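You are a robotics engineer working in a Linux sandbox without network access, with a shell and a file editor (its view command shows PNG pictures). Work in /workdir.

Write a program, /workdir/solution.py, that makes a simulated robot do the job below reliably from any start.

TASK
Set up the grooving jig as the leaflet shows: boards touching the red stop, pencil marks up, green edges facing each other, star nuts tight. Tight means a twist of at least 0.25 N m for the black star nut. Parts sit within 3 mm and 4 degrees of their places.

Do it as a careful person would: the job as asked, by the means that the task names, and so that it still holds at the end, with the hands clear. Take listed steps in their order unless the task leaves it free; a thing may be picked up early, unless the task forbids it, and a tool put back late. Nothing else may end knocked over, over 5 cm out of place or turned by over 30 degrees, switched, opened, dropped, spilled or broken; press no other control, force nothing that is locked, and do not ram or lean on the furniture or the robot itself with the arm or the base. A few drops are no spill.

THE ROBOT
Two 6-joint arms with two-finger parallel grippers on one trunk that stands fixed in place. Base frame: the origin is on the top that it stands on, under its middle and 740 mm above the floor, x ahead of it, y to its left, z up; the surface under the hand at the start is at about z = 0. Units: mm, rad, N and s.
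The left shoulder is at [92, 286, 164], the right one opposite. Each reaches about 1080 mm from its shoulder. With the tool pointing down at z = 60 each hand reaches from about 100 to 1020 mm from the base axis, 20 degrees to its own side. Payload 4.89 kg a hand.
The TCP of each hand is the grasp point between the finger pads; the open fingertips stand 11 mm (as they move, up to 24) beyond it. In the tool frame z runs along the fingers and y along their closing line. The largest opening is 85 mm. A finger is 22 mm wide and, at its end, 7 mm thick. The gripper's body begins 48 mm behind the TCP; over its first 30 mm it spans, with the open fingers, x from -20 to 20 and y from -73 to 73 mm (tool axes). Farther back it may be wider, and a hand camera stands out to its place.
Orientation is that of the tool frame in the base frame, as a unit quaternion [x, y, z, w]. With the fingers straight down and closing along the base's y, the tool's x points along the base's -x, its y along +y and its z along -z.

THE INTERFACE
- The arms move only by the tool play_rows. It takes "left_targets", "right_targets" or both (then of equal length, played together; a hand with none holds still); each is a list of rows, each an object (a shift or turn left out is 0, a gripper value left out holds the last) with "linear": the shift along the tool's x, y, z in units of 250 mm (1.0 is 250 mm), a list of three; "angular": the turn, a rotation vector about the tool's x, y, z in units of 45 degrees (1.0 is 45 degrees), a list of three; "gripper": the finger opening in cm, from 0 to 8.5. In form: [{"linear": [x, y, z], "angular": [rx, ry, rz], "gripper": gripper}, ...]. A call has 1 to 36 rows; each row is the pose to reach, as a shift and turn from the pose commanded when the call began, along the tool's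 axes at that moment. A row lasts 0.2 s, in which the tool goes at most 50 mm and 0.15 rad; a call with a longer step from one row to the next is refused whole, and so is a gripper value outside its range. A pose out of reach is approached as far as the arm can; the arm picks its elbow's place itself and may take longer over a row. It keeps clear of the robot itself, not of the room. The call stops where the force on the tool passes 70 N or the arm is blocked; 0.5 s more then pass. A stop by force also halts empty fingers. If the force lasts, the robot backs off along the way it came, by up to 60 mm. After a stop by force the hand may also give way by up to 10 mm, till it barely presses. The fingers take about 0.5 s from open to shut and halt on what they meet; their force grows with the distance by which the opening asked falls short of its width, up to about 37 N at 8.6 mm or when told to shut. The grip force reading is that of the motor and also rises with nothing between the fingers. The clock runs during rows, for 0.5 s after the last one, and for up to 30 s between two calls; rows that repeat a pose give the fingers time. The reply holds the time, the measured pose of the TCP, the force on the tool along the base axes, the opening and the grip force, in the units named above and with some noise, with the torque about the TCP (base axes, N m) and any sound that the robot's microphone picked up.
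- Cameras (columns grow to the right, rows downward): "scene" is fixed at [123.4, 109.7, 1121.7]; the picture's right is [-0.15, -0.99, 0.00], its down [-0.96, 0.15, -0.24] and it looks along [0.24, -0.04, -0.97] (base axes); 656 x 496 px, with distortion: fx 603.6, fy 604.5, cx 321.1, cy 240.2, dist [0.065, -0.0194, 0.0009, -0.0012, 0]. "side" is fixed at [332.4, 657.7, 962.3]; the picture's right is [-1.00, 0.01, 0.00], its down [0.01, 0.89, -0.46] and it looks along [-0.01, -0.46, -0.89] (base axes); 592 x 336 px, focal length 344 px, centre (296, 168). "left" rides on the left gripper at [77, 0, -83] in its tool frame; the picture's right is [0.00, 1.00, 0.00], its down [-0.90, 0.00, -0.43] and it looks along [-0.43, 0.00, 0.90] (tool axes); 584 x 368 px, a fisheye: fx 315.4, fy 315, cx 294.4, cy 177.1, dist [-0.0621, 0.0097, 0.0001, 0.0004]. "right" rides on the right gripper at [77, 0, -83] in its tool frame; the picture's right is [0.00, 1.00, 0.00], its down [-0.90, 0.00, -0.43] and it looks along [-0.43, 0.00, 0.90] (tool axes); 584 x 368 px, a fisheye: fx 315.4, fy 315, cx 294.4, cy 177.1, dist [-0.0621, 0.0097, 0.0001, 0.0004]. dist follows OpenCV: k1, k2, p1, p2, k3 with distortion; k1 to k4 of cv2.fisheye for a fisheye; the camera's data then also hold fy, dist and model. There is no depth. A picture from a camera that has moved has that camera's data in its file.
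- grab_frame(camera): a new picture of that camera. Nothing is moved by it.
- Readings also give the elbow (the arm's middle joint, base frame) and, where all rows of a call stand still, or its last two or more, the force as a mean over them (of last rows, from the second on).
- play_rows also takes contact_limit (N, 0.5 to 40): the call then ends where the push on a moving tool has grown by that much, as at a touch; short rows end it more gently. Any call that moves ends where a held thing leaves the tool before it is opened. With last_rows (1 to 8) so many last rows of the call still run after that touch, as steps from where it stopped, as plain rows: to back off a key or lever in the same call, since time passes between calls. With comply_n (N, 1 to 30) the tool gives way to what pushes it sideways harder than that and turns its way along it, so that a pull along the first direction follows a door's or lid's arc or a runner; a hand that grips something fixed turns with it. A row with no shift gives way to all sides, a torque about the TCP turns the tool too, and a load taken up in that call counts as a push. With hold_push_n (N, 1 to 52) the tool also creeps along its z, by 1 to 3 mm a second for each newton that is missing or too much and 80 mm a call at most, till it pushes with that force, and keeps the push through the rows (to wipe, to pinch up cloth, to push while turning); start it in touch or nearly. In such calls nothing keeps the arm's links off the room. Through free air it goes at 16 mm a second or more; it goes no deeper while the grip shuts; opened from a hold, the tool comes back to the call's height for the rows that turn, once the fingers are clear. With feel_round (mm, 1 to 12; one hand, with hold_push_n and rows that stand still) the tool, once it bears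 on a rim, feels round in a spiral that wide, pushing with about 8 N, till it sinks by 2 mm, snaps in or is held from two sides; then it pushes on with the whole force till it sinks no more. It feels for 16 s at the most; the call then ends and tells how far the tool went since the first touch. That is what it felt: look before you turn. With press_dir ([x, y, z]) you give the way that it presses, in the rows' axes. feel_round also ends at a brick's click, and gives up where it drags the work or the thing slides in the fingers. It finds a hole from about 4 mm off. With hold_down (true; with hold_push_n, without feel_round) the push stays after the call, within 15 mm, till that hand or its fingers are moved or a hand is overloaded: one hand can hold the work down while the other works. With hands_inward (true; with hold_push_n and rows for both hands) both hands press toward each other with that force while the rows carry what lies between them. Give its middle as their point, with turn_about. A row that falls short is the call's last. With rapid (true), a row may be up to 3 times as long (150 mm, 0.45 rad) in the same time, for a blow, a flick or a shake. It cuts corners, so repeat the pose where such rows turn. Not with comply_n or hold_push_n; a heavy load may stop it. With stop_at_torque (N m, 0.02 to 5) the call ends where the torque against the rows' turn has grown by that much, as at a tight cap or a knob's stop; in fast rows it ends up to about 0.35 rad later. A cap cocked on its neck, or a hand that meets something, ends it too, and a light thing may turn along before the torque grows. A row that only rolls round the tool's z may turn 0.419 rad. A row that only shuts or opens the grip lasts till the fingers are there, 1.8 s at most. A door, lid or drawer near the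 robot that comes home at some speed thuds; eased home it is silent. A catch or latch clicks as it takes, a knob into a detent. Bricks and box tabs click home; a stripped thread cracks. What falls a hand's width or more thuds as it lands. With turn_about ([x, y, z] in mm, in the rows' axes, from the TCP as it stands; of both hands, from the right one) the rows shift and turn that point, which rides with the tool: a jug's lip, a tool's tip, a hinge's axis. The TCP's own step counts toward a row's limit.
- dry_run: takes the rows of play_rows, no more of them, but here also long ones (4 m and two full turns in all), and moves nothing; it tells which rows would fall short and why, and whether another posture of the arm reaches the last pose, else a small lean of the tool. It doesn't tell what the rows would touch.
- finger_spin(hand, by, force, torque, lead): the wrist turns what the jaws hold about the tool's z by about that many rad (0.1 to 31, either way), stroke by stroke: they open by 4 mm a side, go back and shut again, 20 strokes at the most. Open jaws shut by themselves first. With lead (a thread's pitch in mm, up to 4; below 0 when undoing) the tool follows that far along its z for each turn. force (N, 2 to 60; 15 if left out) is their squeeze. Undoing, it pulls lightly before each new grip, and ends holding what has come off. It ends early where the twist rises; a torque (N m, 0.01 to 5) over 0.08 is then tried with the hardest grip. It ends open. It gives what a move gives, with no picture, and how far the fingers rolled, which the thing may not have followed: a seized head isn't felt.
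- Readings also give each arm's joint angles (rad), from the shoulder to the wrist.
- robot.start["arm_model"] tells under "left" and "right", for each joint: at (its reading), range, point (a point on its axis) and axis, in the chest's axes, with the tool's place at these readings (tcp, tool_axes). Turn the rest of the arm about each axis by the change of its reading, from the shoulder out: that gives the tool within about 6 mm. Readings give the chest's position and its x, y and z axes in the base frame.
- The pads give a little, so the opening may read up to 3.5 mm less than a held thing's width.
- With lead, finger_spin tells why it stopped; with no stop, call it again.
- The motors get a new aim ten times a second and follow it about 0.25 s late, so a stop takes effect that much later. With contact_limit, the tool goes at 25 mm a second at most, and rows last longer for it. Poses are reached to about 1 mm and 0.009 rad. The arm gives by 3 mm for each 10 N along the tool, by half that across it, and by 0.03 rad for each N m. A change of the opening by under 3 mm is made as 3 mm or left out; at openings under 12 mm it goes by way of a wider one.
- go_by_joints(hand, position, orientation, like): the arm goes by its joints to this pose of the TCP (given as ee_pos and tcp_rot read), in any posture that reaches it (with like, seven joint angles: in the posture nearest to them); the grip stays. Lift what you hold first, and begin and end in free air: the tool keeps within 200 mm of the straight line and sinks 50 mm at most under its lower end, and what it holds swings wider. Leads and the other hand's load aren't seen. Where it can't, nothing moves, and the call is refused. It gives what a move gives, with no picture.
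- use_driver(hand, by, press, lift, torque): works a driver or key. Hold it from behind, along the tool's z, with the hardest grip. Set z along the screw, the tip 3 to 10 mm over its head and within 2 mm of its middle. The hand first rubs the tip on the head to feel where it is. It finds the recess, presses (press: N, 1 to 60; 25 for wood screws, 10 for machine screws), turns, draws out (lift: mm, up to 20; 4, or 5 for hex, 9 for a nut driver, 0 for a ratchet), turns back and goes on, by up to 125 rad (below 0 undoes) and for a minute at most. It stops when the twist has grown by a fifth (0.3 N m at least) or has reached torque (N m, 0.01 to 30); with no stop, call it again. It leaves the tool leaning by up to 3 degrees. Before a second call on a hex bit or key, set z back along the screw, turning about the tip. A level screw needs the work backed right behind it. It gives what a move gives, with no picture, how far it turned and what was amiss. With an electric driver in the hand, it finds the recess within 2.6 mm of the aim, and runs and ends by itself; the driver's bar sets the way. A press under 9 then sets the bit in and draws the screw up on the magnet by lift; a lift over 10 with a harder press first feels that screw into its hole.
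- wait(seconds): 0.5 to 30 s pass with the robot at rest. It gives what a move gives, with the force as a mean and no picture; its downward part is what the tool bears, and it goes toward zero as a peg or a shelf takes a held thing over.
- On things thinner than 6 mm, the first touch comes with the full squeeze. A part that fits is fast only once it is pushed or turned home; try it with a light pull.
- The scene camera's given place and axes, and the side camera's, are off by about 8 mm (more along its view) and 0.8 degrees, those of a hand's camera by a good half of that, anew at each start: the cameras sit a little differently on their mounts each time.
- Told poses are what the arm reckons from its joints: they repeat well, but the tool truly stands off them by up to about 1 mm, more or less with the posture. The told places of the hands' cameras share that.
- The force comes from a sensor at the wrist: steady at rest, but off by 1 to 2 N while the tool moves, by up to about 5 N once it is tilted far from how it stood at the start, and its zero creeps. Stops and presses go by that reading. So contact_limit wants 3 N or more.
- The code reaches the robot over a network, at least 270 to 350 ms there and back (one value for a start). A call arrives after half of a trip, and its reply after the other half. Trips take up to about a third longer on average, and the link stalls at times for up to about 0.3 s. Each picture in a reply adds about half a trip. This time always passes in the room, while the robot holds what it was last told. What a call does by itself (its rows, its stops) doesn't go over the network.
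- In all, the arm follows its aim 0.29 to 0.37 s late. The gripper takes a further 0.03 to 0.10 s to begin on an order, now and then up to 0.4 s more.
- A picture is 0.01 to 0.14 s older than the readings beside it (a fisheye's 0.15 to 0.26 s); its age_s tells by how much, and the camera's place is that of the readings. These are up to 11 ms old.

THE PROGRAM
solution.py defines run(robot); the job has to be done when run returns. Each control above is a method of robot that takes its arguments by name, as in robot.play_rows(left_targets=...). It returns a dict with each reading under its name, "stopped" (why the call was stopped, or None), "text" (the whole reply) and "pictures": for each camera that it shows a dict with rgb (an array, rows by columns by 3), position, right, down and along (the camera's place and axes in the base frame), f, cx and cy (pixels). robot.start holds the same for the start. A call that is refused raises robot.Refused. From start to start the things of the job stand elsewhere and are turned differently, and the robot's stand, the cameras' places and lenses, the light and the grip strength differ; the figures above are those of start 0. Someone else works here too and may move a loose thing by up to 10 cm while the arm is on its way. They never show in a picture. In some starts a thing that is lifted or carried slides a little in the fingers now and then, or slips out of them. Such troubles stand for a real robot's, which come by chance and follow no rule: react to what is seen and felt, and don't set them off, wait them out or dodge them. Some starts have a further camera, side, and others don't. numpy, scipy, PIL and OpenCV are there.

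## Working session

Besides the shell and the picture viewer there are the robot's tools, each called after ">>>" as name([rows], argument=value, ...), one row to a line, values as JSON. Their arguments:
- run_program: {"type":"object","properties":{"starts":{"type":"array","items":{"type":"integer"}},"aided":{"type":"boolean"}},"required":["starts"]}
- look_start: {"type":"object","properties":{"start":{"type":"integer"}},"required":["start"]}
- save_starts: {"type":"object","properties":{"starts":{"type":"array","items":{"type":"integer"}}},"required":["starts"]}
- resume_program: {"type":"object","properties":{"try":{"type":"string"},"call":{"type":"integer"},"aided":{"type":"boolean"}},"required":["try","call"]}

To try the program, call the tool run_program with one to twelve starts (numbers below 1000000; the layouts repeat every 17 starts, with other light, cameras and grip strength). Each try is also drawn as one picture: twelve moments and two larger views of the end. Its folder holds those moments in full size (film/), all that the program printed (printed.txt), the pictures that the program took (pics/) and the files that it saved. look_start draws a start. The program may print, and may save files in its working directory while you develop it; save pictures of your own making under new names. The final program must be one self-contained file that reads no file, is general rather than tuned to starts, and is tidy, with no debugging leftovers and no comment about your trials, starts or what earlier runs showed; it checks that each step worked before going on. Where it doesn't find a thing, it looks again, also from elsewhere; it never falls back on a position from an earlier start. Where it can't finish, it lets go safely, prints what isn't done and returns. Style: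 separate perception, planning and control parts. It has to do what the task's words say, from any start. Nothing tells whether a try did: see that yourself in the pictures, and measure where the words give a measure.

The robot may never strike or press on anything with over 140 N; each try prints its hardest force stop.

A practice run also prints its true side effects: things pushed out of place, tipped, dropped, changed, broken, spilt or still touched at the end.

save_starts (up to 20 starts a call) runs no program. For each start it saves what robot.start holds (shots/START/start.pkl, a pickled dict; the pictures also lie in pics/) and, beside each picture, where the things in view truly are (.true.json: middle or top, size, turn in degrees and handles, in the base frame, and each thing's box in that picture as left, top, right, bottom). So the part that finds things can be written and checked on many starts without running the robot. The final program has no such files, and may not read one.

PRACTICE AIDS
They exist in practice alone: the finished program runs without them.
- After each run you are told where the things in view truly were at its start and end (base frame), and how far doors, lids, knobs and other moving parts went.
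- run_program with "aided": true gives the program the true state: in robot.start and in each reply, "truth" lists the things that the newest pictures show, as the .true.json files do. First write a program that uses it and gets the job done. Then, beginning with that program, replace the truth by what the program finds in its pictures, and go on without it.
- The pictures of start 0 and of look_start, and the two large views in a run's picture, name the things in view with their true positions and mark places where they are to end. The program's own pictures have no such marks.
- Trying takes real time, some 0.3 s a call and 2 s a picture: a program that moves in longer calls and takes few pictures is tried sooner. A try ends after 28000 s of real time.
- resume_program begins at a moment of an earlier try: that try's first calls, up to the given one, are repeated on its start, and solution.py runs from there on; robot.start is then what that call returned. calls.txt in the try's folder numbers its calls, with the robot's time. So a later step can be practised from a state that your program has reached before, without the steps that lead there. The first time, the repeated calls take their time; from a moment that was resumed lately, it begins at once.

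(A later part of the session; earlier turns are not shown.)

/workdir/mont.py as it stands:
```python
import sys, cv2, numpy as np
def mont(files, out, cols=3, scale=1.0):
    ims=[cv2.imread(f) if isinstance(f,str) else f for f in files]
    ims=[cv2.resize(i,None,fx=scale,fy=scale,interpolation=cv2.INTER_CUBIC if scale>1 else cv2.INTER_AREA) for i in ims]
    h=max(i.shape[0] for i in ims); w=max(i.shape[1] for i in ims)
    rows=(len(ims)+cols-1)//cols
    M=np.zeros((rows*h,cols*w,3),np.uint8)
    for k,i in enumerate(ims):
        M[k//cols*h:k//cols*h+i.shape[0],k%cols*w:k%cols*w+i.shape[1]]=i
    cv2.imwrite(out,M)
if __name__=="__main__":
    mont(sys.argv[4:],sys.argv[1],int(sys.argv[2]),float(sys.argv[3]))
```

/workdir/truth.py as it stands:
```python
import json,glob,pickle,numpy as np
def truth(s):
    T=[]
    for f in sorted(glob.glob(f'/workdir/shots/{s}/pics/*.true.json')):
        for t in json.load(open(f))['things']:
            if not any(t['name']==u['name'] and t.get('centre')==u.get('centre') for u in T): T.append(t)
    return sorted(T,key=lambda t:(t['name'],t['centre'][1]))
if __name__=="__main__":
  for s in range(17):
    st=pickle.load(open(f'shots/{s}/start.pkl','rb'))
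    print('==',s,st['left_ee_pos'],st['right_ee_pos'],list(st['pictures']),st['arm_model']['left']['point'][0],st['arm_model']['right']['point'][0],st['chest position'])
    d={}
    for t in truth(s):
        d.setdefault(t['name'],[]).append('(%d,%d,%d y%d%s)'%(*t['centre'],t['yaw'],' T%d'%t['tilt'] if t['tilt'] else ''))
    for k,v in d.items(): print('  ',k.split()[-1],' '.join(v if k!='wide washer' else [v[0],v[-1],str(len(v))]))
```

>>> run_program(starts=[0], aided=true)

```text
start 0: the program ran to its end; ended at 125 s after 66 calls; force stops 0; side effects: none; picture: runs/004_start0/film.png
truly, at the start (base frame, mm): penciled maple board middle [349.0, 324.0, 8.0], turned 0.0 degrees; walnut fence strip middle [348.0, 533.0, 8.0], turned -5.0 degrees; green-edged guide rail middle [292.0, -215.0, 6.0], turned 85.0 degrees; penciled maple board middle [363.0, 416.0, 8.0], turned -2.0 degrees; walnut fence strip middle [297.0, -145.0, 8.0], turned 2.0 degrees; green-edged guide rail middle [268.0, -301.0, 6.0], turned -84.0 degrees; wide washer middle [495.0, 146.0, 18.0], turned -90.0 degrees; wide washer middle [495.0, 102.0, 18.0], turned -90.0 degrees; wide washer middle [495.0, 58.0, 18.0], turned -90.0 degrees; wide washer middle [495.0, 14.0, 18.0], turned -90.0 degrees; black star nut middle [495.0, 258.0, 22.0], turned -90.0 degrees; black star nut middle [544.0, 157.0, 13.0], turned -175.0 degrees; black star nut middle [226.0, -359.0, 13.0], turned 172.0 degrees; black star nut middle [462.0, -241.0, 13.0], turned 145.0 degrees; grooving jig leaflet middle [679.0, 80.0, 133.0], turned -90.0 degrees; hardware board middle [495.0, 80.0, 9.0], turned -90.0 degrees
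truly, at the end (base frame, mm): penciled maple board middle [349.0, 324.0, 8.0], turned 0.0 degrees; walnut fence strip middle [348.0, 533.0, 8.0], turned -5.0 degrees; green-edged guide rail middle [292.0, -215.0, 6.0], turned 85.0 degrees; penciled maple board middle [363.0, 416.0, 8.0], turned -2.0 degrees; walnut fence strip middle [297.0, -145.0, 8.0], turned 2.0 degrees; green-edged guide rail middle [268.0, -301.0, 6.0], turned -84.0 degrees; wide washer middle [495.0, 147.0, 18.0], turned -90.0 degrees; wide washer middle [495.0, 103.0, 18.0], turned -90.0 degrees; wide washer middle [495.0, 59.0, 18.0], turned -90.0 degrees; wide washer middle [495.0, 15.0, 18.0], turned -90.0 degrees; black star nut middle [495.0, 259.0, 22.0], turned -90.0 degrees; black star nut middle [544.0, 157.0, 13.0], turned -175.0 degrees; black star nut middle [226.0, -359.0, 13.0], turned 172.0 degrees; black star nut middle [462.0, -241.0, 13.0], turned 145.0 degrees; hardware board middle [495.0, 81.0, 9.0], turned -90.0 degrees; grooving jig leaflet middle [679.0, 80.0, 133.0], turned -90.0 degrees
.0, -0.001, 0.001] [0.2, 0.2, -0.4] 24.1 None
STOP stopped in row 8 (right hand): the force on the tool changed by as much as was asked; the commanded pose now lies on the row's line, as far along as the tool got
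touch 86.2 [490.0, -174.8, 23.7] [0.0, 1.0, 0.0, 0.0] [0.1, 0.1, 1.2] 24.1 stopped in row 8 (right hand): the force on the tool changed by as much as was asked; the commanded pose now lies on the row's line, as far along as the tool got
wait 87.5 [490.0, -174.8, 23.8] [0.0, 1.0, -0.001, 0.001] [0.4, -0.1, 0.2] 24.1 None
g 91.1 [489.9, -174.7, 35.0] [0.0, 1.0, -0.001, 0.001] [0.5, -0.1, -0.2] 10.0 None
STOP stopped in row 8 (right hand): the force on the tool changed by as much as was asked; the commanded pose now lies on the row's line, as far along as the tool got
touch 93.5 [489.9, -174.9, 24.1] [0.0, 1.0, -0.001, 0.0] [0.9, -0.2, 1.0] 10.0 stopped in row 8 (right hand): the force on the tool changed by as much as was asked; the commanded pose now lies on the row's line, as far along as the tool got
wait 94.9 [489.9, -174.9, 24.1] [0.0, 1.0, -0.001, 0.001] [0.3, -0.6, 0.6] 10.0 None
g 98.5 [489.9, -175.5, 34.8] [0.0, 1.0, 0.003, 0.001] [0.5, 0.1, -1.1] 0.0 None
STOP stopped in row 8 (right hand): the force on the tool changed by as much as was asked; the commanded pose now lies on the row's line, as far along as the tool got
touch 100.9 [489.9, -175.6, 23.8] [0.0, 1.0, 0.003, 0.001] [0.4, 0.3, 0.4] 0.0 stopped in row 8 (right hand): the force on the tool changed by as much as was asked; the commanded pose now lies on the row's line, as far along as the tool got
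wait 102.3 [489.9, -175.6, 23.9] [0.0, 1.0, 0.003, 0.001] [0.1, 0.1, 0.3] 0.0 None
STOP stopped in row 16 (right hand): the force on the tool changed by as much as was asked; the commanded pose now lies on the row's line, as far along as the tool got
touch 113.8 [325.2, 80.3, 41.8] [0.0, 1.0, -0.001, -0.003] [0.6, 0.2, 0.9] 0.0 stopped in row 16 (right hand): the force on the tool changed by as much as was asked; the commanded pose now lies on the row's line, as far along as the tool got
STOP stopped in row 8 (right hand): the force on the tool changed by as much as was asked; the commanded pose now lies on the row's line, as far along as the tool got
touch 121.2 [395.6, 142.6, 78.9] [0.0, 1.0, -0.001, 0.003] [0.2, 0.2, 0.7] 0.0 stopped in row 8 (right hand): the force on the tool changed by as much as was asked; the commanded pose now lies on the row's line, as far along as the tool got
```

```bash
cd /workdir; cat runs/004*/printed.txt
```

```text
[357.1  80.  230.2] 7.3 [357.2, 80.5, 230.1] [-0.001, 0.976, -0.001, -0.216] [0.5, -0.6, 0.9] 85.1 None
[292.5  80.  165. ] 10.0 [292.9, 80.5, 164.6] [-0.001, 1.0, 0.001, 0.002] [0.1, 0.0, -0.6] 85.1 None
[325.  112.1 230.2] 14.3 [325.0, 112.3, 229.7] [0.69, -0.69, 0.154, 0.153] [-0.2, -0.6, 0.5] 85.1 None
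[325.   47.5 165. ] 17.1 [325.6, 47.6, 164.5] [-0.706, 0.708, -0.001, -0.001] [0.2, 0.6, 0.1] 85.1 None
[325.   53.  120.2] 19.8 [325.1, 53.4, 120.4] [0.69, -0.69, 0.155, 0.152] [-0.6, -0.5, 0.6] 85.1 None
[325.  173.  120.2] 22.3 [325.2, 173.3, 120.1] [0.69, -0.69, 0.154, 0.153] [0.1, -0.1, 0.2] 85.1 None
[357.8  80.  140.2] 26.6 [358.3, 80.4, 139.9] [0.002, 0.977, 0.0, -0.215] [0.2, 0.7, 0.3] 85.1 None
[325.   47.9 230.2] 31.0 [324.6, 48.3, 230.2] [0.689, 0.691, 0.152, -0.155] [0.2, 0.8, -0.7] 85.1 None
[325.  112.5 165. ] 33.7 [324.6, 112.7, 164.6] [0.706, 0.708, 0.001, 0.002] [0.5, -0.3, -0.4] 85.1 None
[325.  107.  120.2] 36.5 [325.6, 107.7, 119.6] [0.69, 0.691, 0.154, -0.152] [0.4, 1.0, -0.6] 85.1 None
[384.7  20.3 154.9] 39.8 [384.8, 20.4, 154.3] [0.352, 0.855, 0.147, -0.352] [-0.2, 0.9, 0.5] 85.1 None
[254.1   9.1 187.8] 44.5 [254.5, 9.5, 187.4] [-0.38, 0.916, 0.048, 0.121] [0.3, 0.6, -0.8] 85.1 None
g 51.4 [490.2, -175.1, 35.0] [0.0, 1.0, -0.001, 0.001] [0.4, 0.1, 0.2] 85.1 None
STOP stopped in row 14 (right hand): the force on the tool changed by as much as was asked; the commanded pose now lies on the row's line, as far along as the tool got
touch 55.1 [490.6, -174.5, 11.3] [0.0, 1.0, -0.001, 0.001] [0.0, 0.1, 0.1] 85.1 stopped in row 14 (right hand): the force on the tool changed by as much as was asked; the commanded pose now lies on the row's line, as far along as the tool got
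time_s: 55.1
left_ee_pos: [380.0, 599.9, 399.7]
left_tcp_rot: [0.0, 1.0, 0.0, 0.0]
left_force: [-0.4, 0.4, 0.6]
left_ft_torque: [-0.06, -0.06, 0.0]
left_finger_gap: 85.1
left_grip_force: 0.0
left_joint angles: [-0.887, -0.342, 0.0, 1.714, 1.372, 1.571, -0.885]
left_elbow: [-25.1, 305.1, 564.0]
right_ee_pos: [490.6, -174.5, 11.3]
right_tcp_rot: [0.0, 1.0, -0.001, 0.001]
right_force: [0.0, 0.1, 0.1]
right_ft_torque: [-0.01, -0.01, 0.0]
right_finger_gap: 85.1
right_grip_force: 0.0
right_joint angles: [0.244, 0.335, 0.0, 2.157, 2.492, 1.573, 0.246]
right_elbow: [194.0, -379.0, 565.1]
right joints allow a turn about the tool's z of: [2.793, -3.316]
chest position: [-0.0, -0.0, 164.1]
chest axes: [[1.0, 0.0, 0.0], [0.0, 1.0, 0.0], [0.0, 0.0, 1.0]]
stopped in row 14 (right hand): the force on the tool changed by as much as was asked; the commanded pose now lies on the row's line, as far along as the tool got
wait 56.5 [490.7, -174.5, 11.5] [0.0, 1.0, -0.001, 0.001] [0.5, -0.2, 0.2] 85.1 None
g 60.1 [489.4, -175.2, 35.0] [0.0, 1.0, -0.001, 0.001] [0.5, 0.2, -0.7] 69.9 None
STOP stopped in row 12 (right hand): the force on the tool changed by as much as was asked; the commanded pose now lies on the row's line, as far along as the tool got
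touch 63.4 [489.4, -175.2, 15.8] [0.0, 1.0, 0.0, 0.0] [0.6, -0.1, 1.2] 70.3 stopped in row 12 (right hand): the force on the tool changed by as much as was asked; the commanded pose now lies on the row's line, as far along as the tool got
wait 64.8 [489.4, -175.2, 15.8] [0.0, 1.0, 0.0, 0.001] [0.1, -0.1, 0.6] 69.9 None
g 68.4 [489.9, -175.2, 35.2] [0.0, 1.0, -0.001, 0.001] [0.2, -0.3, -0.6] 52.2 None
STOP stopped in row 10 (right hand): the force on the tool changed by as much as was asked; the commanded pose now lies on the row's line, as far along as the tool got
touch 71.2 [490.1, -175.4, 20.5] [0.0, 1.0, 0.0, 0.0] [0.4, 0.1, 1.3] 52.2 stopped in row 10 (right hand): the force on the tool changed by as much as was asked; the commanded pose now lies on the row's line, as far along as the tool got
wait 72.6 [490.1, -175.4, 20.5] [0.0, 1.0, -0.001, 0.001] [0.2, -0.3, 0.6] 52.2 None
g 76.2 [490.2, -174.5, 34.5] [0.0, 1.0, -0.001, 0.001] [0.3, 0.3, -0.5] 35.9 None
STOP stopped in row 9 (right hand): the force on the tool changed by as much as was asked; the commanded pose now lies on the row's line, as far along as the tool got
touch 78.7 [490.2, -174.6, 22.9] [0.0, 1.0, 0.0, 0.0] [0.1, -0.2, 0.7] 35.9 stopped in row 9 (right hand): the force on the tool changed by as much as was asked; the commanded pose now lies on the row's line, as far along as the tool got
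wait 80.1 [490.1, -174.5, 23.0] [0.0, 1.0, -0.001, 0.001] [0.1, 0.0, 0.3] 35.9 None
g 83.7 [490.2, -174.7, 35.0] [0.0, 1.0, -0.001, 0.001] [0.2, 0.2, -0.4] 24.1 None
STOP stopped in row 8 (right hand): the force on the tool changed by as much as was asked; the commanded pose now lies on the row's line, as far along as the tool got
touch 86.2 [490.0, -174.8, 23.7] [0.0, 1.0, 0.0, 0.0] [0.1, 0.1, 1.2] 24.1 stopped in row 8 (right hand): the force on the tool changed by as much as was asked; the commanded pose now lies on the row's line, as far along as the tool got
wait 87.5 [490.0, -174.8, 23.8] [0.0, 1.0, -0.001, 0.001] [0.4, -0.1, 0.2] 24.1 None
g 91.1 [489.9, -174.7, 35.0] [0.0, 1.0, -0.001, 0.001] [0.5, -0.1, -0.2] 10.0 None
STOP stopped in row 8 (right hand): the force on the tool changed by as much as was asked; the commanded pose now lies on the row's line, as far along as the tool got
touch 93.5 [489.9, -174.9, 24.1] [0.0, 1.0, -0.001, 0.0] [0.9, -0.2, 1.0] 10.0 stopped in row 8 (right hand): the force on the tool changed by as much as was asked; the commanded pose now lies on the row's line, as far along as the tool got
wait 94.9 [489.9, -174.9, 24.1] [0.0, 1.0, -0.001, 0.001] [0.3, -0.6, 0.6] 10.0 None
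g 98.5 [489.9, -175.5, 34.8] [0.0, 1.0, 0.003, 0.001] [0.5, 0.1, -1.1] 0.0 None
STOP stopped in row 8 (right hand): the force on the tool changed by as much as was asked; the commanded pose now lies on the row's line, as far along as the tool got
touch 100.9 [489.9, -175.6, 23.8] [0.0, 1.0, 0.003, 0.001] [0.4, 0.3, 0.4] 0.0 stopped in row 8 (right hand): the force on the tool changed by as much as was asked; the commanded pose now lies on the row's line, as far along as the tool got
wait 102.3 [489.9, -175.6, 23.9] [0.0, 1.0, 0.003, 0.001] [0.1, 0.1, 0.3] 0.0 None
STOP stopped in row 16 (right hand): the force on the tool changed by as much as was asked; the commanded pose now lies on the row's line, as far along as the tool got
touch 113.8 [325.2, 80.3, 41.8] [0.0, 1.0, -0.001, -0.003] [0.6, 0.2, 0.9] 0.0 stopped in row 16 (right hand): the force on the tool changed by as much as was asked; the commanded pose now lies on the row's line, as far along as the tool got
STOP stopped in row 8 (right hand): the force on the tool changed by as much as was asked; the commanded pose now lies on the row's line, as far along as the tool got
touch 121.2 [395.6, 142.6, 78.9] [0.0, 1.0, -0.001, 0.003] [0.2, 0.2, 0.7] 0.0 stopped in row 8 (right hand): the force on the tool changed by as much as was asked; the commanded pose now lies on the row's line, as far along as the tool got
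```

```bash
cd /workdir
python3 -c "
import pickle,cv2,numpy as np
from mont import mont
from truth import truth
print({(t['name'],tuple(t['size'])) for s in range(17) for t in truth(s) if not t['tilt']})
P=pickle.load(open('runs/004_start0/pics.pkl','rb'))
mont([p['rgb'][:,:,::-1] for p in P],'v/a.png',3,1)
mont([f'shots/{s}/pics/000_{h}.png' for s in range(1,17) for h in ['right']],'v/b.png',4,0.7)
"
```

```text
{('grooving jig leaflet', (420.0, 193.0, 265.0)), ('hardware board', (400.0, 52.0, 17.0)), ('wide washer', (24.0, 24.0, 2.0)), ('penciled maple board', (320.0, 52.0, 16.0)), ('green-edged guide rail', (40.0, 192.0, 12.0)), ('walnut fence strip', (240.0, 36.0, 16.0)), ('black star nut', (39.0, 39.0, 25.0))}
```

View /workdir/v/a.png

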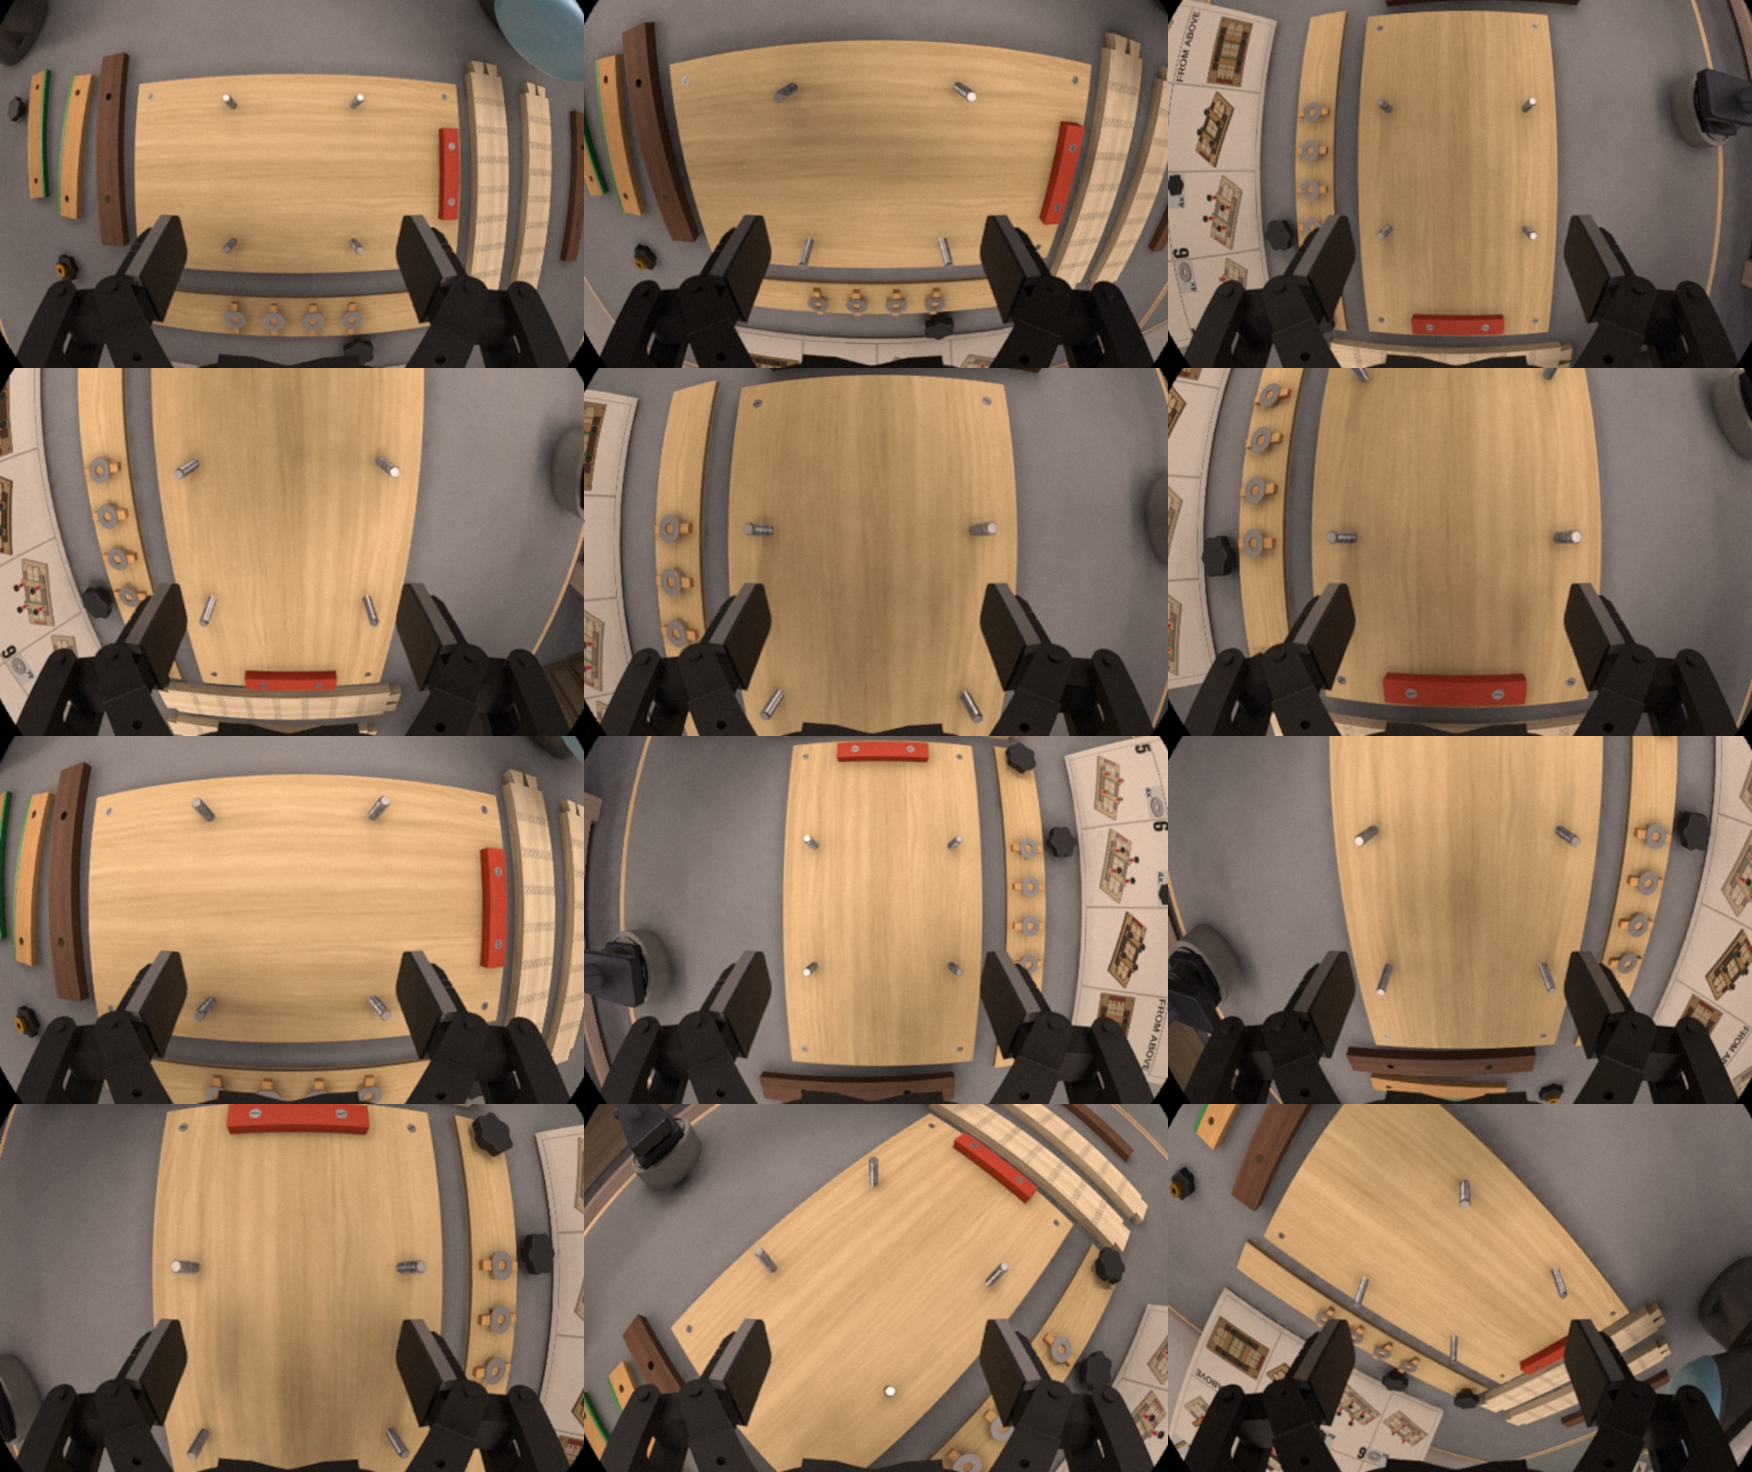

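View /workdir/v/b.png

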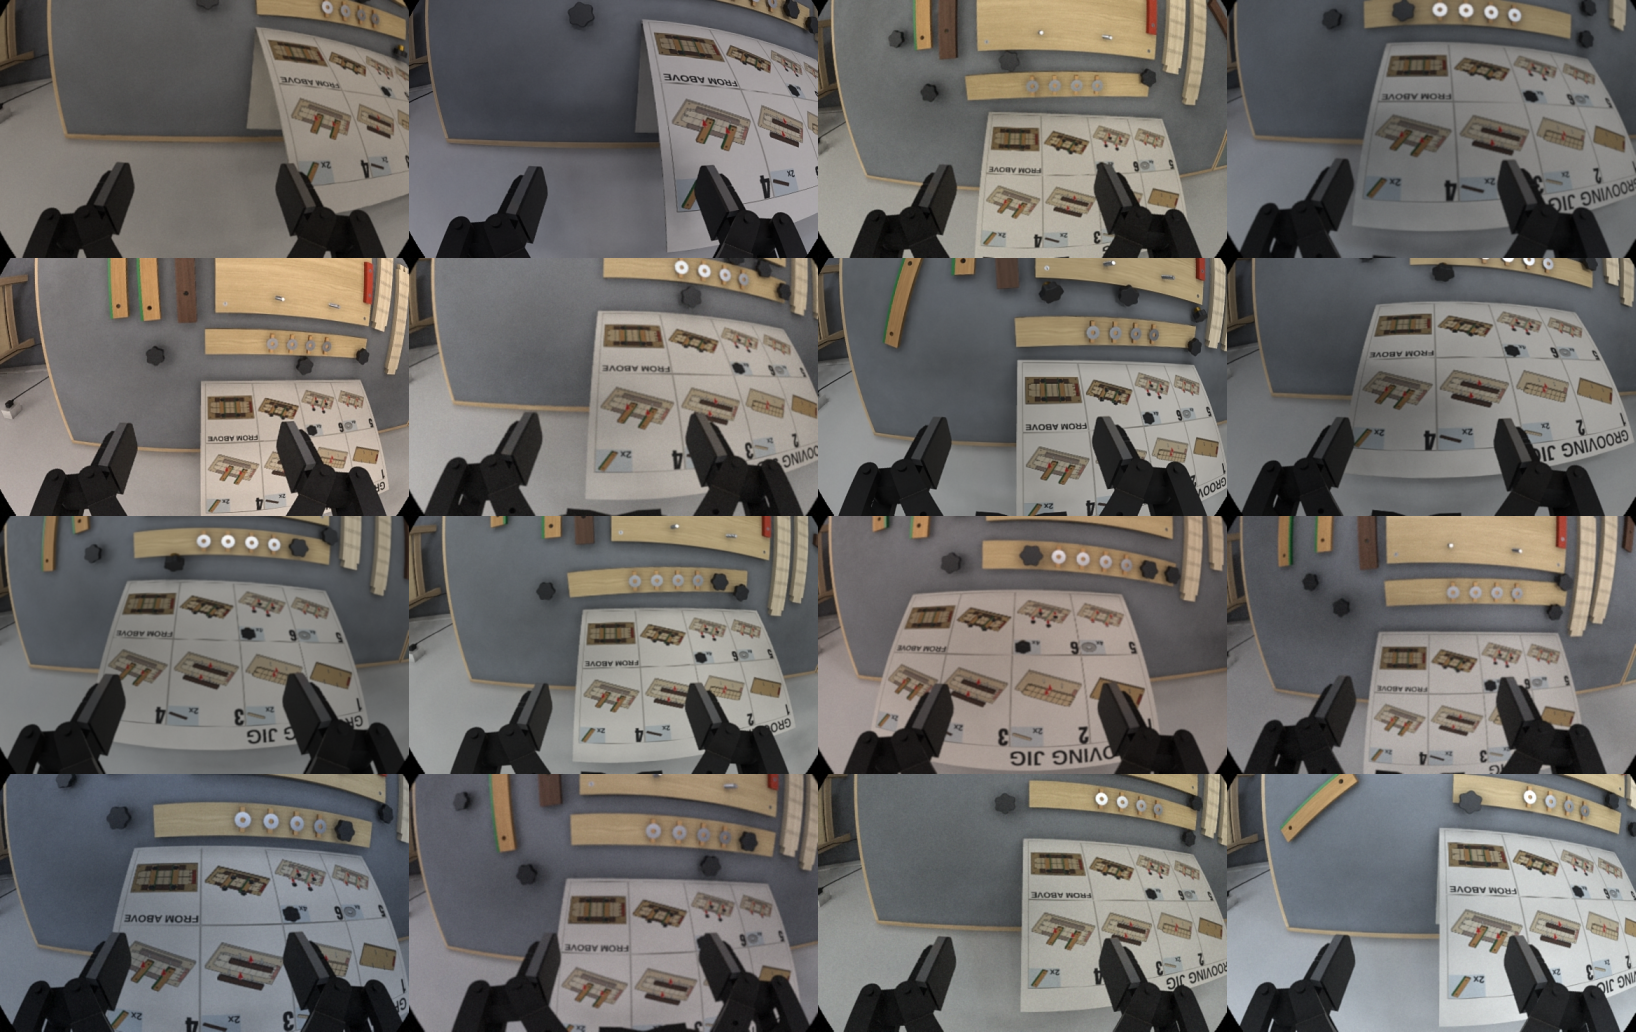

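```bash
cd /workdir; python3 -c "
import pickle,numpy as np
from scipy.spatial.transform import Rotation as Rot
np.set_printoptions(precision=4,suppress=True,linewidth=200)
for s in range(0,17,2):
    st=pickle.load(open(f'shots/{s}/start.pkl','rb'))
    for h in ('left','right'):
        p=st['pictures'][h]; R=Rot.from_quat(st[h+'_tcp_rot']).as_matrix()
        print(s,h[0],p['rgb'].shape,p['f'],p['cx'],p['cy'],p['dist'],(R.T@(p['position']-st[h+'_ee_pos'])).round(1),R.T@p['along'])
"; python3 -c "
import cv2
i=cv2.imread('runs/004_start0/film.png'); print(i.shape)"
```

```text
0 l (368, 584, 3) 315.4 294.4 177.1 [-0.0621  0.0097  0.0001  0.0004] [ 76.8   0.  -83.6] [-0.4291 -0.0014  0.9033]
0 r (368, 584, 3) 315.4 294.4 177.1 [-0.0621  0.0097  0.0001  0.0004] [ 77.    0.3 -83.2] [-0.4306 -0.0013  0.9025]
2 l (368, 584, 3) 315.4 294.4 177.1 [-0.0621  0.0097  0.0001  0.0004] [ 76.7   0.1 -83.7] [-0.4297 -0.0016  0.9029]
2 r (368, 584, 3) 315.4 294.4 177.1 [-0.0621  0.0097  0.0001  0.0004] [ 76.9   0.2 -83.7] [-0.4308 -0.0014  0.9025]
4 l (368, 584, 3) 315.4 294.4 177.1 [-0.0621  0.0097  0.0001  0.0004] [ 76.8  -0.3 -83.6] [-0.4299  0.0004  0.9028]
4 r (368, 584, 3) 315.4 294.4 177.1 [-0.0621  0.0097  0.0001  0.0004] [ 76.9   0.1 -83.4] [-0.4302  0.0005  0.9027]
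6 l (368, 584, 3) 315.4 294.4 177.1 [-0.0621  0.0097  0.0001  0.0004] [ 77.   -0.1 -83.9] [-0.4294  0.0006  0.9032]
6 r (368, 584, 3) 315.4 294.4 177.1 [-0.0621  0.0097  0.0001  0.0004] [ 76.7  -0.1 -83.9] [-0.4293  0.0012  0.9032]
8 l (368, 584, 3) 315.4 294.4 177.1 [-0.0621  0.0097  0.0001  0.0004] [ 76.7   0.1 -83.9] [-0.429   0.      0.9033]
8 r (368, 584, 3) 315.4 294.4 177.1 [-0.0621  0.0097  0.0001  0.0004] [ 76.8   0.3 -83.6] [-0.4291  0.0002  0.9033]
10 l (368, 584, 3) 315.4 294.4 177.1 [-0.0621  0.0097  0.0001  0.0004] [ 76.9   0.  -83.9] [-0.43    0.0003  0.9029]
10 r (368, 584, 3) 315.4 294.4 177.1 [-0.0621  0.0097  0.0001  0.0004] [ 76.1  -0.1 -81.5] [-0.4319  0.0012  0.9019]
12 l (368, 584, 3) 315.4 294.4 177.1 [-0.0621  0.0097  0.0001  0.0004] [ 76.6  -0.3 -83.7] [-0.4299 -0.0001  0.9029]
12 r (368, 584, 3) 315.4 294.4 177.1 [-0.0621  0.0097  0.0001  0.0004] [ 76.8   0.  -83.6] [-0.4299  0.      0.9029]
14 l (368, 584, 3) 315.4 294.4 177.1 [-0.0621  0.0097  0.0001  0.0004] [ 76.4   0.2 -83.8] [-0.4304 -0.0002  0.9026]
14 r (368, 584, 3) 315.4 294.4 177.1 [-0.0621  0.0097  0.0001  0.0004] [ 77.    0.3 -83.8] [-0.4307  0.0011  0.9025]
16 l (368, 584, 3) 315.4 294.4 177.1 [-0.0621  0.0097  0.0001  0.0004] [ 77.3  -0.1 -83.3] [-0.4299 -0.0013  0.9028]
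16 r (368, 584, 3) 315.4 294.4 177.1 [-0.0621  0.0097  0.0001  0.0004] [ 76.7   0.  -83.1] [-0.4298 -0.0008  0.903 ]
(1000, 1280, 3)
```

View /workdir/runs/004_start0/film.png

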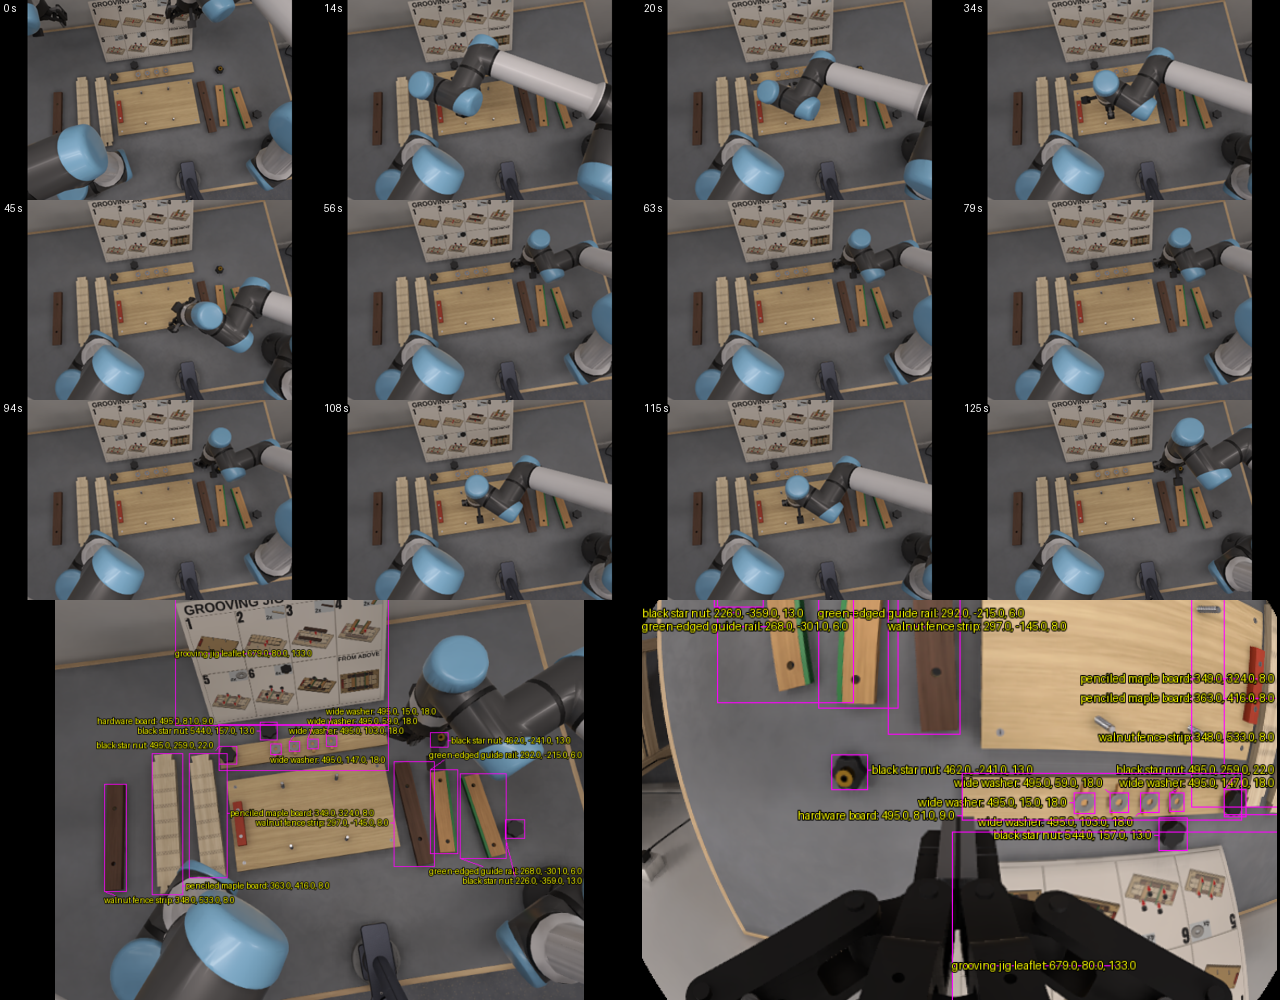

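```bash
cd /workdir; python3 -c "
import pickle,numpy as np
from scipy.spatial.transform import Rotation as Rot
np.set_printoptions(precision=4,suppress=True,linewidth=200)
A=[]
for f in ['runs/004_start0/pics.pkl']:
  for p in pickle.load(open(f,'rb')):
    st=p['read'];h=p['hand'];R=Rot.from_quat(st[h+'_tcp_rot']).as_matrix()
    A.append(np.r_[(R.T@(p['position']-st[h+'_ee_pos'])),R.T@p['along'],R.T@p['right']])
A=np.array(A);print(A.mean(0),A.std(0))
"
mkdir -p src; cat > src/a_head.py <<'E'
"""Sets up the grooving jig: two boards, two fence strips, two guide rails, four washers, four star nuts.

Units are mm, rad, N and s. A pose is a 4 x 4 matrix in the robot's base frame.
The file has five parts: geometry, perception, planning, control and the job itself.
"""
import itertools
from dataclasses import dataclass

import cv2
import numpy as np
from scipy import ndimage
from scipy.optimize import least_squares
from scipy.spatial.transform import Rotation


# ======================================================================================
# Geometry
# ======================================================================================

UP = np.array([0.0, 0.0, 1.0])


def rigid(position=(0, 0, 0), turn=(0, 0, 0)):
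    """The pose with this position and this rotation vector."""
    pose = np.eye(4)
    pose[:3, :3] = cv2.Rodrigues(np.asarray(turn, float))[0]
    pose[:3, 3] = position
    return pose


def level(x=0.0, y=0.0, z=0.0, yaw=0.0):
    return rigid((x, y, z), (0, 0, yaw))


def inverse(pose):
    back = np.eye(4)
    back[:3, :3] = pose[:3, :3].T
    back[:3, 3] = -pose[:3, :3].T @ pose[:3, 3]
    return back


def carry(pose, points):
    return np.asarray(points, float) @ pose[:3, :3].T + pose[:3, 3]


def shifted(pose, shift):
    moved = pose.copy()
    moved[:3, 3] += shift
    return moved


def turn_of(pose):
    return Rotation.from_matrix(pose[:3, :3]).as_rotvec()


def yaw_of(pose):
    return np.arctan2(pose[1, 0], pose[0, 0])


def tilt_of(pose):
    return np.arccos(np.clip(pose[2, 2], -1, 1))


def wrap(angle, period=2 * np.pi):
    return (angle + period / 2) % period - period / 2


def length(vectors):
    return np.linalg.norm(vectors, axis=-1)


def unit(vectors):
    return vectors / np.maximum(length(vectors), 1e-9)[..., None]


def heading(angle):
    return np.stack([np.cos(angle), np.sin(angle), np.zeros_like(angle)], -1)


def turn_between(start, end):
    """The shortest rotation vector that takes one unit vector to another."""
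    axis = np.cross(start, end)
    if length(axis) < 1e-6 and np.dot(start, end) < 0:
        return np.pi * unit(np.cross(start, (0.6, 0.8, 0.1)))
    return unit(axis) * np.arctan2(length(axis), np.dot(start, end))


# ---------------------------------------------------------------------------- the hand

FINGERS_DOWN = np.diag([-1.0, 1.0, -1.0, 1.0])
CAMERA_LEAN = np.radians(25.45)
CAMERA_MOUNT = np.array([[0, -np.cos(CAMERA_LEAN), -np.sin(CAMERA_LEAN), 76.8],
                         [1, 0, 0, 0],
                         [0, -np.sin(CAMERA_LEAN), np.cos(CAMERA_LEAN), -83.6],
                         [0, 0, 0, 1]])
FULL_GAP = 85.0


def tool_pose(position, yaw=0.0, pitch=0.0):
    """Fingers down; the camera looks toward `yaw`, and `pitch` lifts the fingers that way."""
    return rigid(position, (0, 0, yaw)) @ rigid(turn=(0, -pitch, 0)) @ FINGERS_DOWN


def tip_reach(gap):
    """How far the fingertips stand beyond the TCP at this opening."""
    return float(np.interp(gap, (0, 10, 24, 36, 52, 70, 85), (23.8, 24.0, 23.7, 22.9, 20.5, 15.8, 11.3)))


def hand_blocks(gap):
    """The gripper as boxes (low corner, high corner) in the tool frame."""
    tip, half = tip_reach(gap), gap / 2
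    blocks = [((-20, -46 - 0.32 * gap, -78), (20, 46 + 0.32 * gap, -48)),
              ((-38, -45, -142), (38, 45, -78))]
    for low, high, width, inner, outer in ((-10, 0, 11, 0, 7.5), (-22, -10, 11, 0, 13),
                                           (-38, -22, 11, 0, 17), (-48 - tip, -38, 20, -2, 33)):
        blocks.append(((-width, half + inner, tip + low), (width, half + outer, tip + high)))
        blocks.append(((-width, -half - outer, tip + low), (width, -half - inner, tip + high)))
    return np.array(blocks, float)


def block_corners(low, high):
    return np.array(list(itertools.product(*zip(low, high))), float)
E
cat > src/d_control.py <<'E'


# ======================================================================================
# Control
# ======================================================================================

ROW_SHIFT, ROW_TURN, ROWS_PER_CALL = 45.0, 0.14, 36


class Hand:
    """One arm with its gripper and camera. Moves are given as poses of the tool."""

    def __init__(self, rig, side):
        self.rig, self.side = rig, side
        self.lens = Lens(rig.robot.start["pictures"][side])
        self.arm = ArmModel(rig.robot.start["arm_model"][side], rig.robot.start["chest position"])

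    def read(self, name):
        return self.rig.reply[f"{self.side}_{name}"]

    @property
    def pose(self):
        return rigid(self.read("ee_pos"), Rotation.from_quat(self.read("tcp_rot")).as_rotvec())

    @property
    def gap(self):
        return self.read("finger_gap")

    @property
    def force(self):
        return np.array(self.read("force"))

    def play(self, poses, gap=None, **options):
        """Runs through the poses, one a row; tells why it stopped, or None."""
        for first in range(0, len(poses), ROWS_PER_CALL):
            start = inverse(poses[first - 1] if first else self.pose)
            rows = []
            for pose in poses[first:first + ROWS_PER_CALL]:
                step = start @ pose
                rows.append({"linear": (step[:3, 3] / 250).tolist(),
                             "angular": (turn_of(step) / (np.pi / 4)).tolist()})
                if gap is not None:
                    rows[-1]["gripper"] = float(np.clip(gap, 0, FULL_GAP)) / 10
            if self.rig.call("play_rows", **{f"{self.side}_targets": rows}, **options)["stopped"]:
                return self.rig.reply["stopped"]
        return None

    def move(self, *goals, gap=None, step=ROW_SHIFT, rest=1, **options):
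        poses = self.arm.rows_through([self.pose, *goals], step, ROW_TURN)
        return self.play(poses + [goals[-1]] * rest, gap, **options)

    def look(self):
        data = self.rig.call("grab_frame", camera=self.side)["pictures"][self.side]
        return Picture(data, self.lens, self.gap, self.rig.arm_balls())


class Rig:
    """The robot, its newest readings and its two hands."""

    def __init__(self, robot):
        self.robot, self.reply = robot, robot.start
        self.hands = [Hand(self, "left"), Hand(self, "right")]

    def call(self, name, **arguments):
        reply = getattr(self.robot, name)(**arguments)
        self.reply = {**self.reply, **reply}
        return reply

    def other(self, hand):
        return self.hands[1 - self.hands.index(hand)]

    def arm_balls(self):
        return np.concatenate([hand.arm.balls(hand.pose[None])[0] for hand in self.hands])
E
cat > src/c_plan.py <<'E'


# ======================================================================================
# Planning
# ======================================================================================

class ArmModel:
    """Closed-form kinematics of one arm, elbow up, for a batch of tool poses."""

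    def __init__(self, model, chest):
        points, axes = np.array(model["point"]) + chest, np.array(model["axis"])
        across = axes[1]

        def in_plane(link):
            return length(link - across * (link @ across))

        self.base = points[0]
        self.sense = axes[0][2]
        self.shoulder_side, self.elbow_side, self.wrist_side = (points[[1, 3, 5]] - self.base) @ across
        self.upper, self.fore = in_plane(points[3] - points[1]), in_plane(points[4] - points[3])
        self.wrist = in_plane(points[5] - points[4])
        self.hand = length(np.array(model["tcp"]) + chest - points[5])
        self.limits = np.array(model["range"])[[0, 1, 3, 4, 5, 6]]

    def bearing(self, poses):
        """The direction of the arm's plane."""
        centre = poses[..., :3, 3] - self.hand * poses[..., :3, 2] - self.base
        sine = np.clip(self.wrist_side / length(centre[..., :2]), -1, 1)
        return np.arctan2(centre[..., 1], centre[..., 0]) - np.arcsin(sine)

    def solve(self, poses):
        """Joint angles, the joints' places, and how far (rad) the nearest joint is from its limit."""
        along = poses[:, :3, 2]
        centre = poses[:, :3, 3] - self.hand * along
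        bearing = self.bearing(poses)
        out, across = heading(bearing), heading(bearing + np.pi / 2)
        link = unit(np.cross(along, across))
        reach = centre - self.wrist * link - self.base
        ahead, above = (reach * out).sum(1), reach[:, 2]
        cosine = (ahead ** 2 + above ** 2 - self.upper ** 2 - self.fore ** 2) / (2 * self.upper * self.fore)
        bend = np.arccos(np.clip(cosine, -1, 1))
        lean = np.arctan2(ahead, above) - np.arctan2(self.fore * np.sin(bend), self.upper + self.fore * np.cos(bend))
        roll = np.arctan2((np.cross(-link, poses[:, :3, 0]) * along).sum(1), -(link * poses[:, :3, 0]).sum(1))
        joints = np.stack([self.sense * bearing, lean, bend,
                           lean + bend + np.arctan2(link[:, 2], (link * out).sum(1)),
                           np.pi / 2 - self.sense * np.arcsin(np.clip((along * across).sum(1), -1, 1)),
                           self.sense * roll], 1)
        room = np.minimum(joints - self.limits[:, 0], self.limits[:, 1] - joints).min(1)
        room = np.minimum(room, (length((centre - self.base)[:, :2]) - abs(self.wrist_side) - 20) / 100)
        room = np.minimum(room, bend - 0.25)
        shoulder = self.base + self.shoulder_side * across
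        upper = self.upper * (np.sin(lean)[:, None] * out + np.cos(lean)[:, None] * UP)
        places = {"shoulder": shoulder, "upper end": shoulder + upper,
                  "elbow": self.base + upper + self.elbow_side * across,
                  "fore end": self.base + ahead[:, None] * out + above[:, None] * UP + self.elbow_side * across,
                  "wrist": centre - self.wrist * link, "centre": centre, "flange": centre + 100 * along,
                  "across": across, "link": link, "along": along}
        return joints, places, room

    def balls(self, poses):
        """The arm without its gripper as balls (x, y, z, radius); the last WRIST_BALLS are the wrist's."""
        at = self.solve(poses)[1]
        base = np.broadcast_to(self.base, at["centre"].shape)
        outward = np.sign(self.shoulder_side) * at["across"]
        chain = [(base * (1, 1, 0), base * (1, 1, 0.5), 2, 78), (base + 15 * UP, at["shoulder"] + 15 * outward, 4, 66),
                 (at["shoulder"], at["upper end"], 9, 60), (at["upper end"] + 15 * outward, at["elbow"], 3, 66),
                 (at["elbow"], at["fore end"], 8, 48), (at["fore end"] - 15 * outward, at["wrist"], 4, 48),
                 (at["wrist"] - 15 * at["link"], at["centre"], 3, 48),
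                 (at["centre"] - 15 * at["along"], at["flange"], 3, 46)]
        balls = []
        for start, end, count, radius in chain:
            middles = start[:, None] + np.linspace(0, 1, count)[:, None] * (end - start)[:, None]
            balls.append(np.concatenate([middles, np.full((len(poses), count, 1), radius)], 2))
        return np.concatenate(balls, 1)

    def split(self, pose):
        """A tool pose as position, lean, and a yaw that never takes the wrist through its stop."""
        lean = turn_between(-UP, pose[:3, 2])
        yaw = yaw_of(rigid(turn=-lean) @ pose @ FINGERS_DOWN)
        bearing = self.bearing(pose)
        return np.r_[pose[:3, 3], lean, bearing + wrap(yaw - bearing)]

    def rows_through(self, poses, shift, turn):
        """Poses along straight legs between the given ones, in steps that ease in and out."""
        rows = []
        for start, end in zip(map(self.split, poses), map(self.split, poses[1:])):
            change = end - start
            rolls_only = length(change[:3]) < 0.5 and length(change[3:6]) < 0.005
            swing = abs(change[6]) / (2.7 if rolls_only else 1) + length(change[3:6])
            count = int(np.ceil(max(length(change[:3]) / shift, swing / turn, 1)))
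            weights = np.r_[0.5, np.ones(count - 1), 0.5] if count > 1 else np.ones(1)
            for part in np.cumsum(weights) / weights.sum():
                state = start + part * change
                rows.append(rigid(state[:3], state[3:6]) @ tool_pose((0, 0, 0), state[6]))
        return rows
E
cat > src/b_percep.py <<'E'


# ======================================================================================
# Perception
# ======================================================================================

class Lens:
    """A hand's fisheye camera and the correction to its told place."""

    def __init__(self, data):
        self.focal = np.array([data["f"], data["fy"]], float)
        self.centre = np.array([data["cx"], data["cy"]], float)
        self.terms = np.array(data["dist"], float)
        self.correction = np.zeros(7)

    def bend(self, angle):
        square = angle * angle
        k1, k2, k3, k4 = self.terms
        return angle * (1 + square * (k1 + square * (k2 + square * (k3 + square * k4)))) * (1 + self.correction[6])

    def pixels(self, points):
        radius = np.hypot(points[..., 0], points[..., 1]) + 1e-9
        scale = self.bend(np.minimum(np.arctan2(radius, points[..., 2]), 1.6)) / radius
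        return self.centre + self.focal * points[..., :2] * scale[..., None]

    def rays(self, pixels):
        plane = (np.asarray(pixels, float) - self.centre) / self.focal
        radius = length(plane) + 1e-9
        angles = np.linspace(0, 1.5, 600)
        angle = np.interp(radius, self.bend(angles), angles)
        return np.concatenate([plane * (np.sin(angle) / radius)[..., None], np.cos(angle)[..., None]], -1)


class Picture:
    def __init__(self, data, lens, gap, balls):
        self.data, self.lens, self.gap, self.balls = data, lens, gap, balls
E
cat > build.sh <<'E'
#!/bin/bash
# usage: build.sh [experiment file]
cd /workdir; cat src/[a-e]_*.py $1 > solution.py; python3 -m py_compile solution.py
E
chmod +x build.sh; ./build.sh; python3 -c "
from solution import *
import pickle
np.set_printoptions(precision=3,suppress=True,linewidth=200)
st=pickle.load(open('shots/0/start.pkl','rb'))
class R: start=st
rig=Rig(R)
for h in rig.hands:
    print(h.arm.__dict__); j,pl,room=h.arm.solve(h.pose[None]); print(j,h.read('joint angles'),pl['elbow'],h.read('elbow'),room)
h=rig.hands[1]
for p in pickle.load(open('runs/004_start0/pics.pkl','rb'))[::3]:
    rig.reply=p['read']; print(h.arm.solve(h.pose[None])[0],h.read('joint angles'))
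"
```

```text
{'base': array([ 60. , 420. , 164.1]), 'sense': np.float64(-1.0), 'shoulder_side': np.float64(-137.9592), 'elbow_side': np.float64(-6.964799999999976), 'wrist_side': np.float64(-133.97979999999998), 'upper': np.float64(425.07424246175566), 'fore': np.float64(392.0544930034607), 'wrist': np.float64(0.033419385445556456), 'hand': np.float64(261.89383345164885), 'limits': array([[-2.967,  2.967],
       [-1.658,  1.955],
       [ 0.035,  2.862],
       [-1.152,  4.765],
       [-2.967,  2.967],
       [-3.054,  3.054]])}
[[-0.237  0.367  1.15   1.517  1.571 -0.237]] [-0.237, 0.124, 0.0, 1.506, 1.63, 1.571, -0.236] [[209.807 448.969 560.906]] [113.1, 426.1, 586.0] [0.9]
{'base': array([  60. , -420. ,  164.1]), 'sense': np.float64(1.0), 'shoulder_side': np.float64(137.98848), 'elbow_side': np.float64(7.012560000000003), 'wrist_side': np.float64(133.99599999999998), 'upper': np.float64(425.09747050223524), 'fore': np.float64(391.97395018866087), 'wrist': np.float64(0.02846178863479434), 'hand': np.float64(261.94896449499475), 'limits': array([[-2.967,  2.967],
       [-1.658,  1.955],
       [ 0.035,  2.862],
       [-1.152,  4.765],
       [-2.967,  2.967],
       [-3.054,  3.054]])}
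[[0.366 0.605 0.914 1.517 1.57  0.366]] [0.367, 0.347, 0.0, 1.351, 1.696, 1.571, 0.367] [[ 283.24  -326.906  513.749]] [192.1, -361.9, 564.0] [0.664]Traceback (most recent call last):
  File "<string>", line 8, in <module>
    st=p['read'];h=p['hand'];R=Rot.from_quat(st[h+'_tcp_rot']).as_matrix()
                                             ~~^^^^^^^^^^^^^^
KeyError: 'right_tcp_rot'
Traceback (most recent call last):
  File "<string>", line 12, in <module>
    rig.reply=p['read']; print(h.arm.solve(h.pose[None])[0],h.read('joint angles'))
                                           ^^^^^^
  File "/workdir/solution.py", line 276, in pose
    return rigid(self.read("ee_pos"), Rotation.from_quat(self.read("tcp_rot")).as_rotvec())
                 ~~~~~~~~~^^^^^^^^^^
  File "/workdir/solution.py", line 272, in read
    return self.rig.reply[f"{self.side}_{name}"]
           ~~~~~~~~~~~~~~^^^^^^^^^^^^^^^^^^^^^^^
KeyError: 'right_ee_pos'
```

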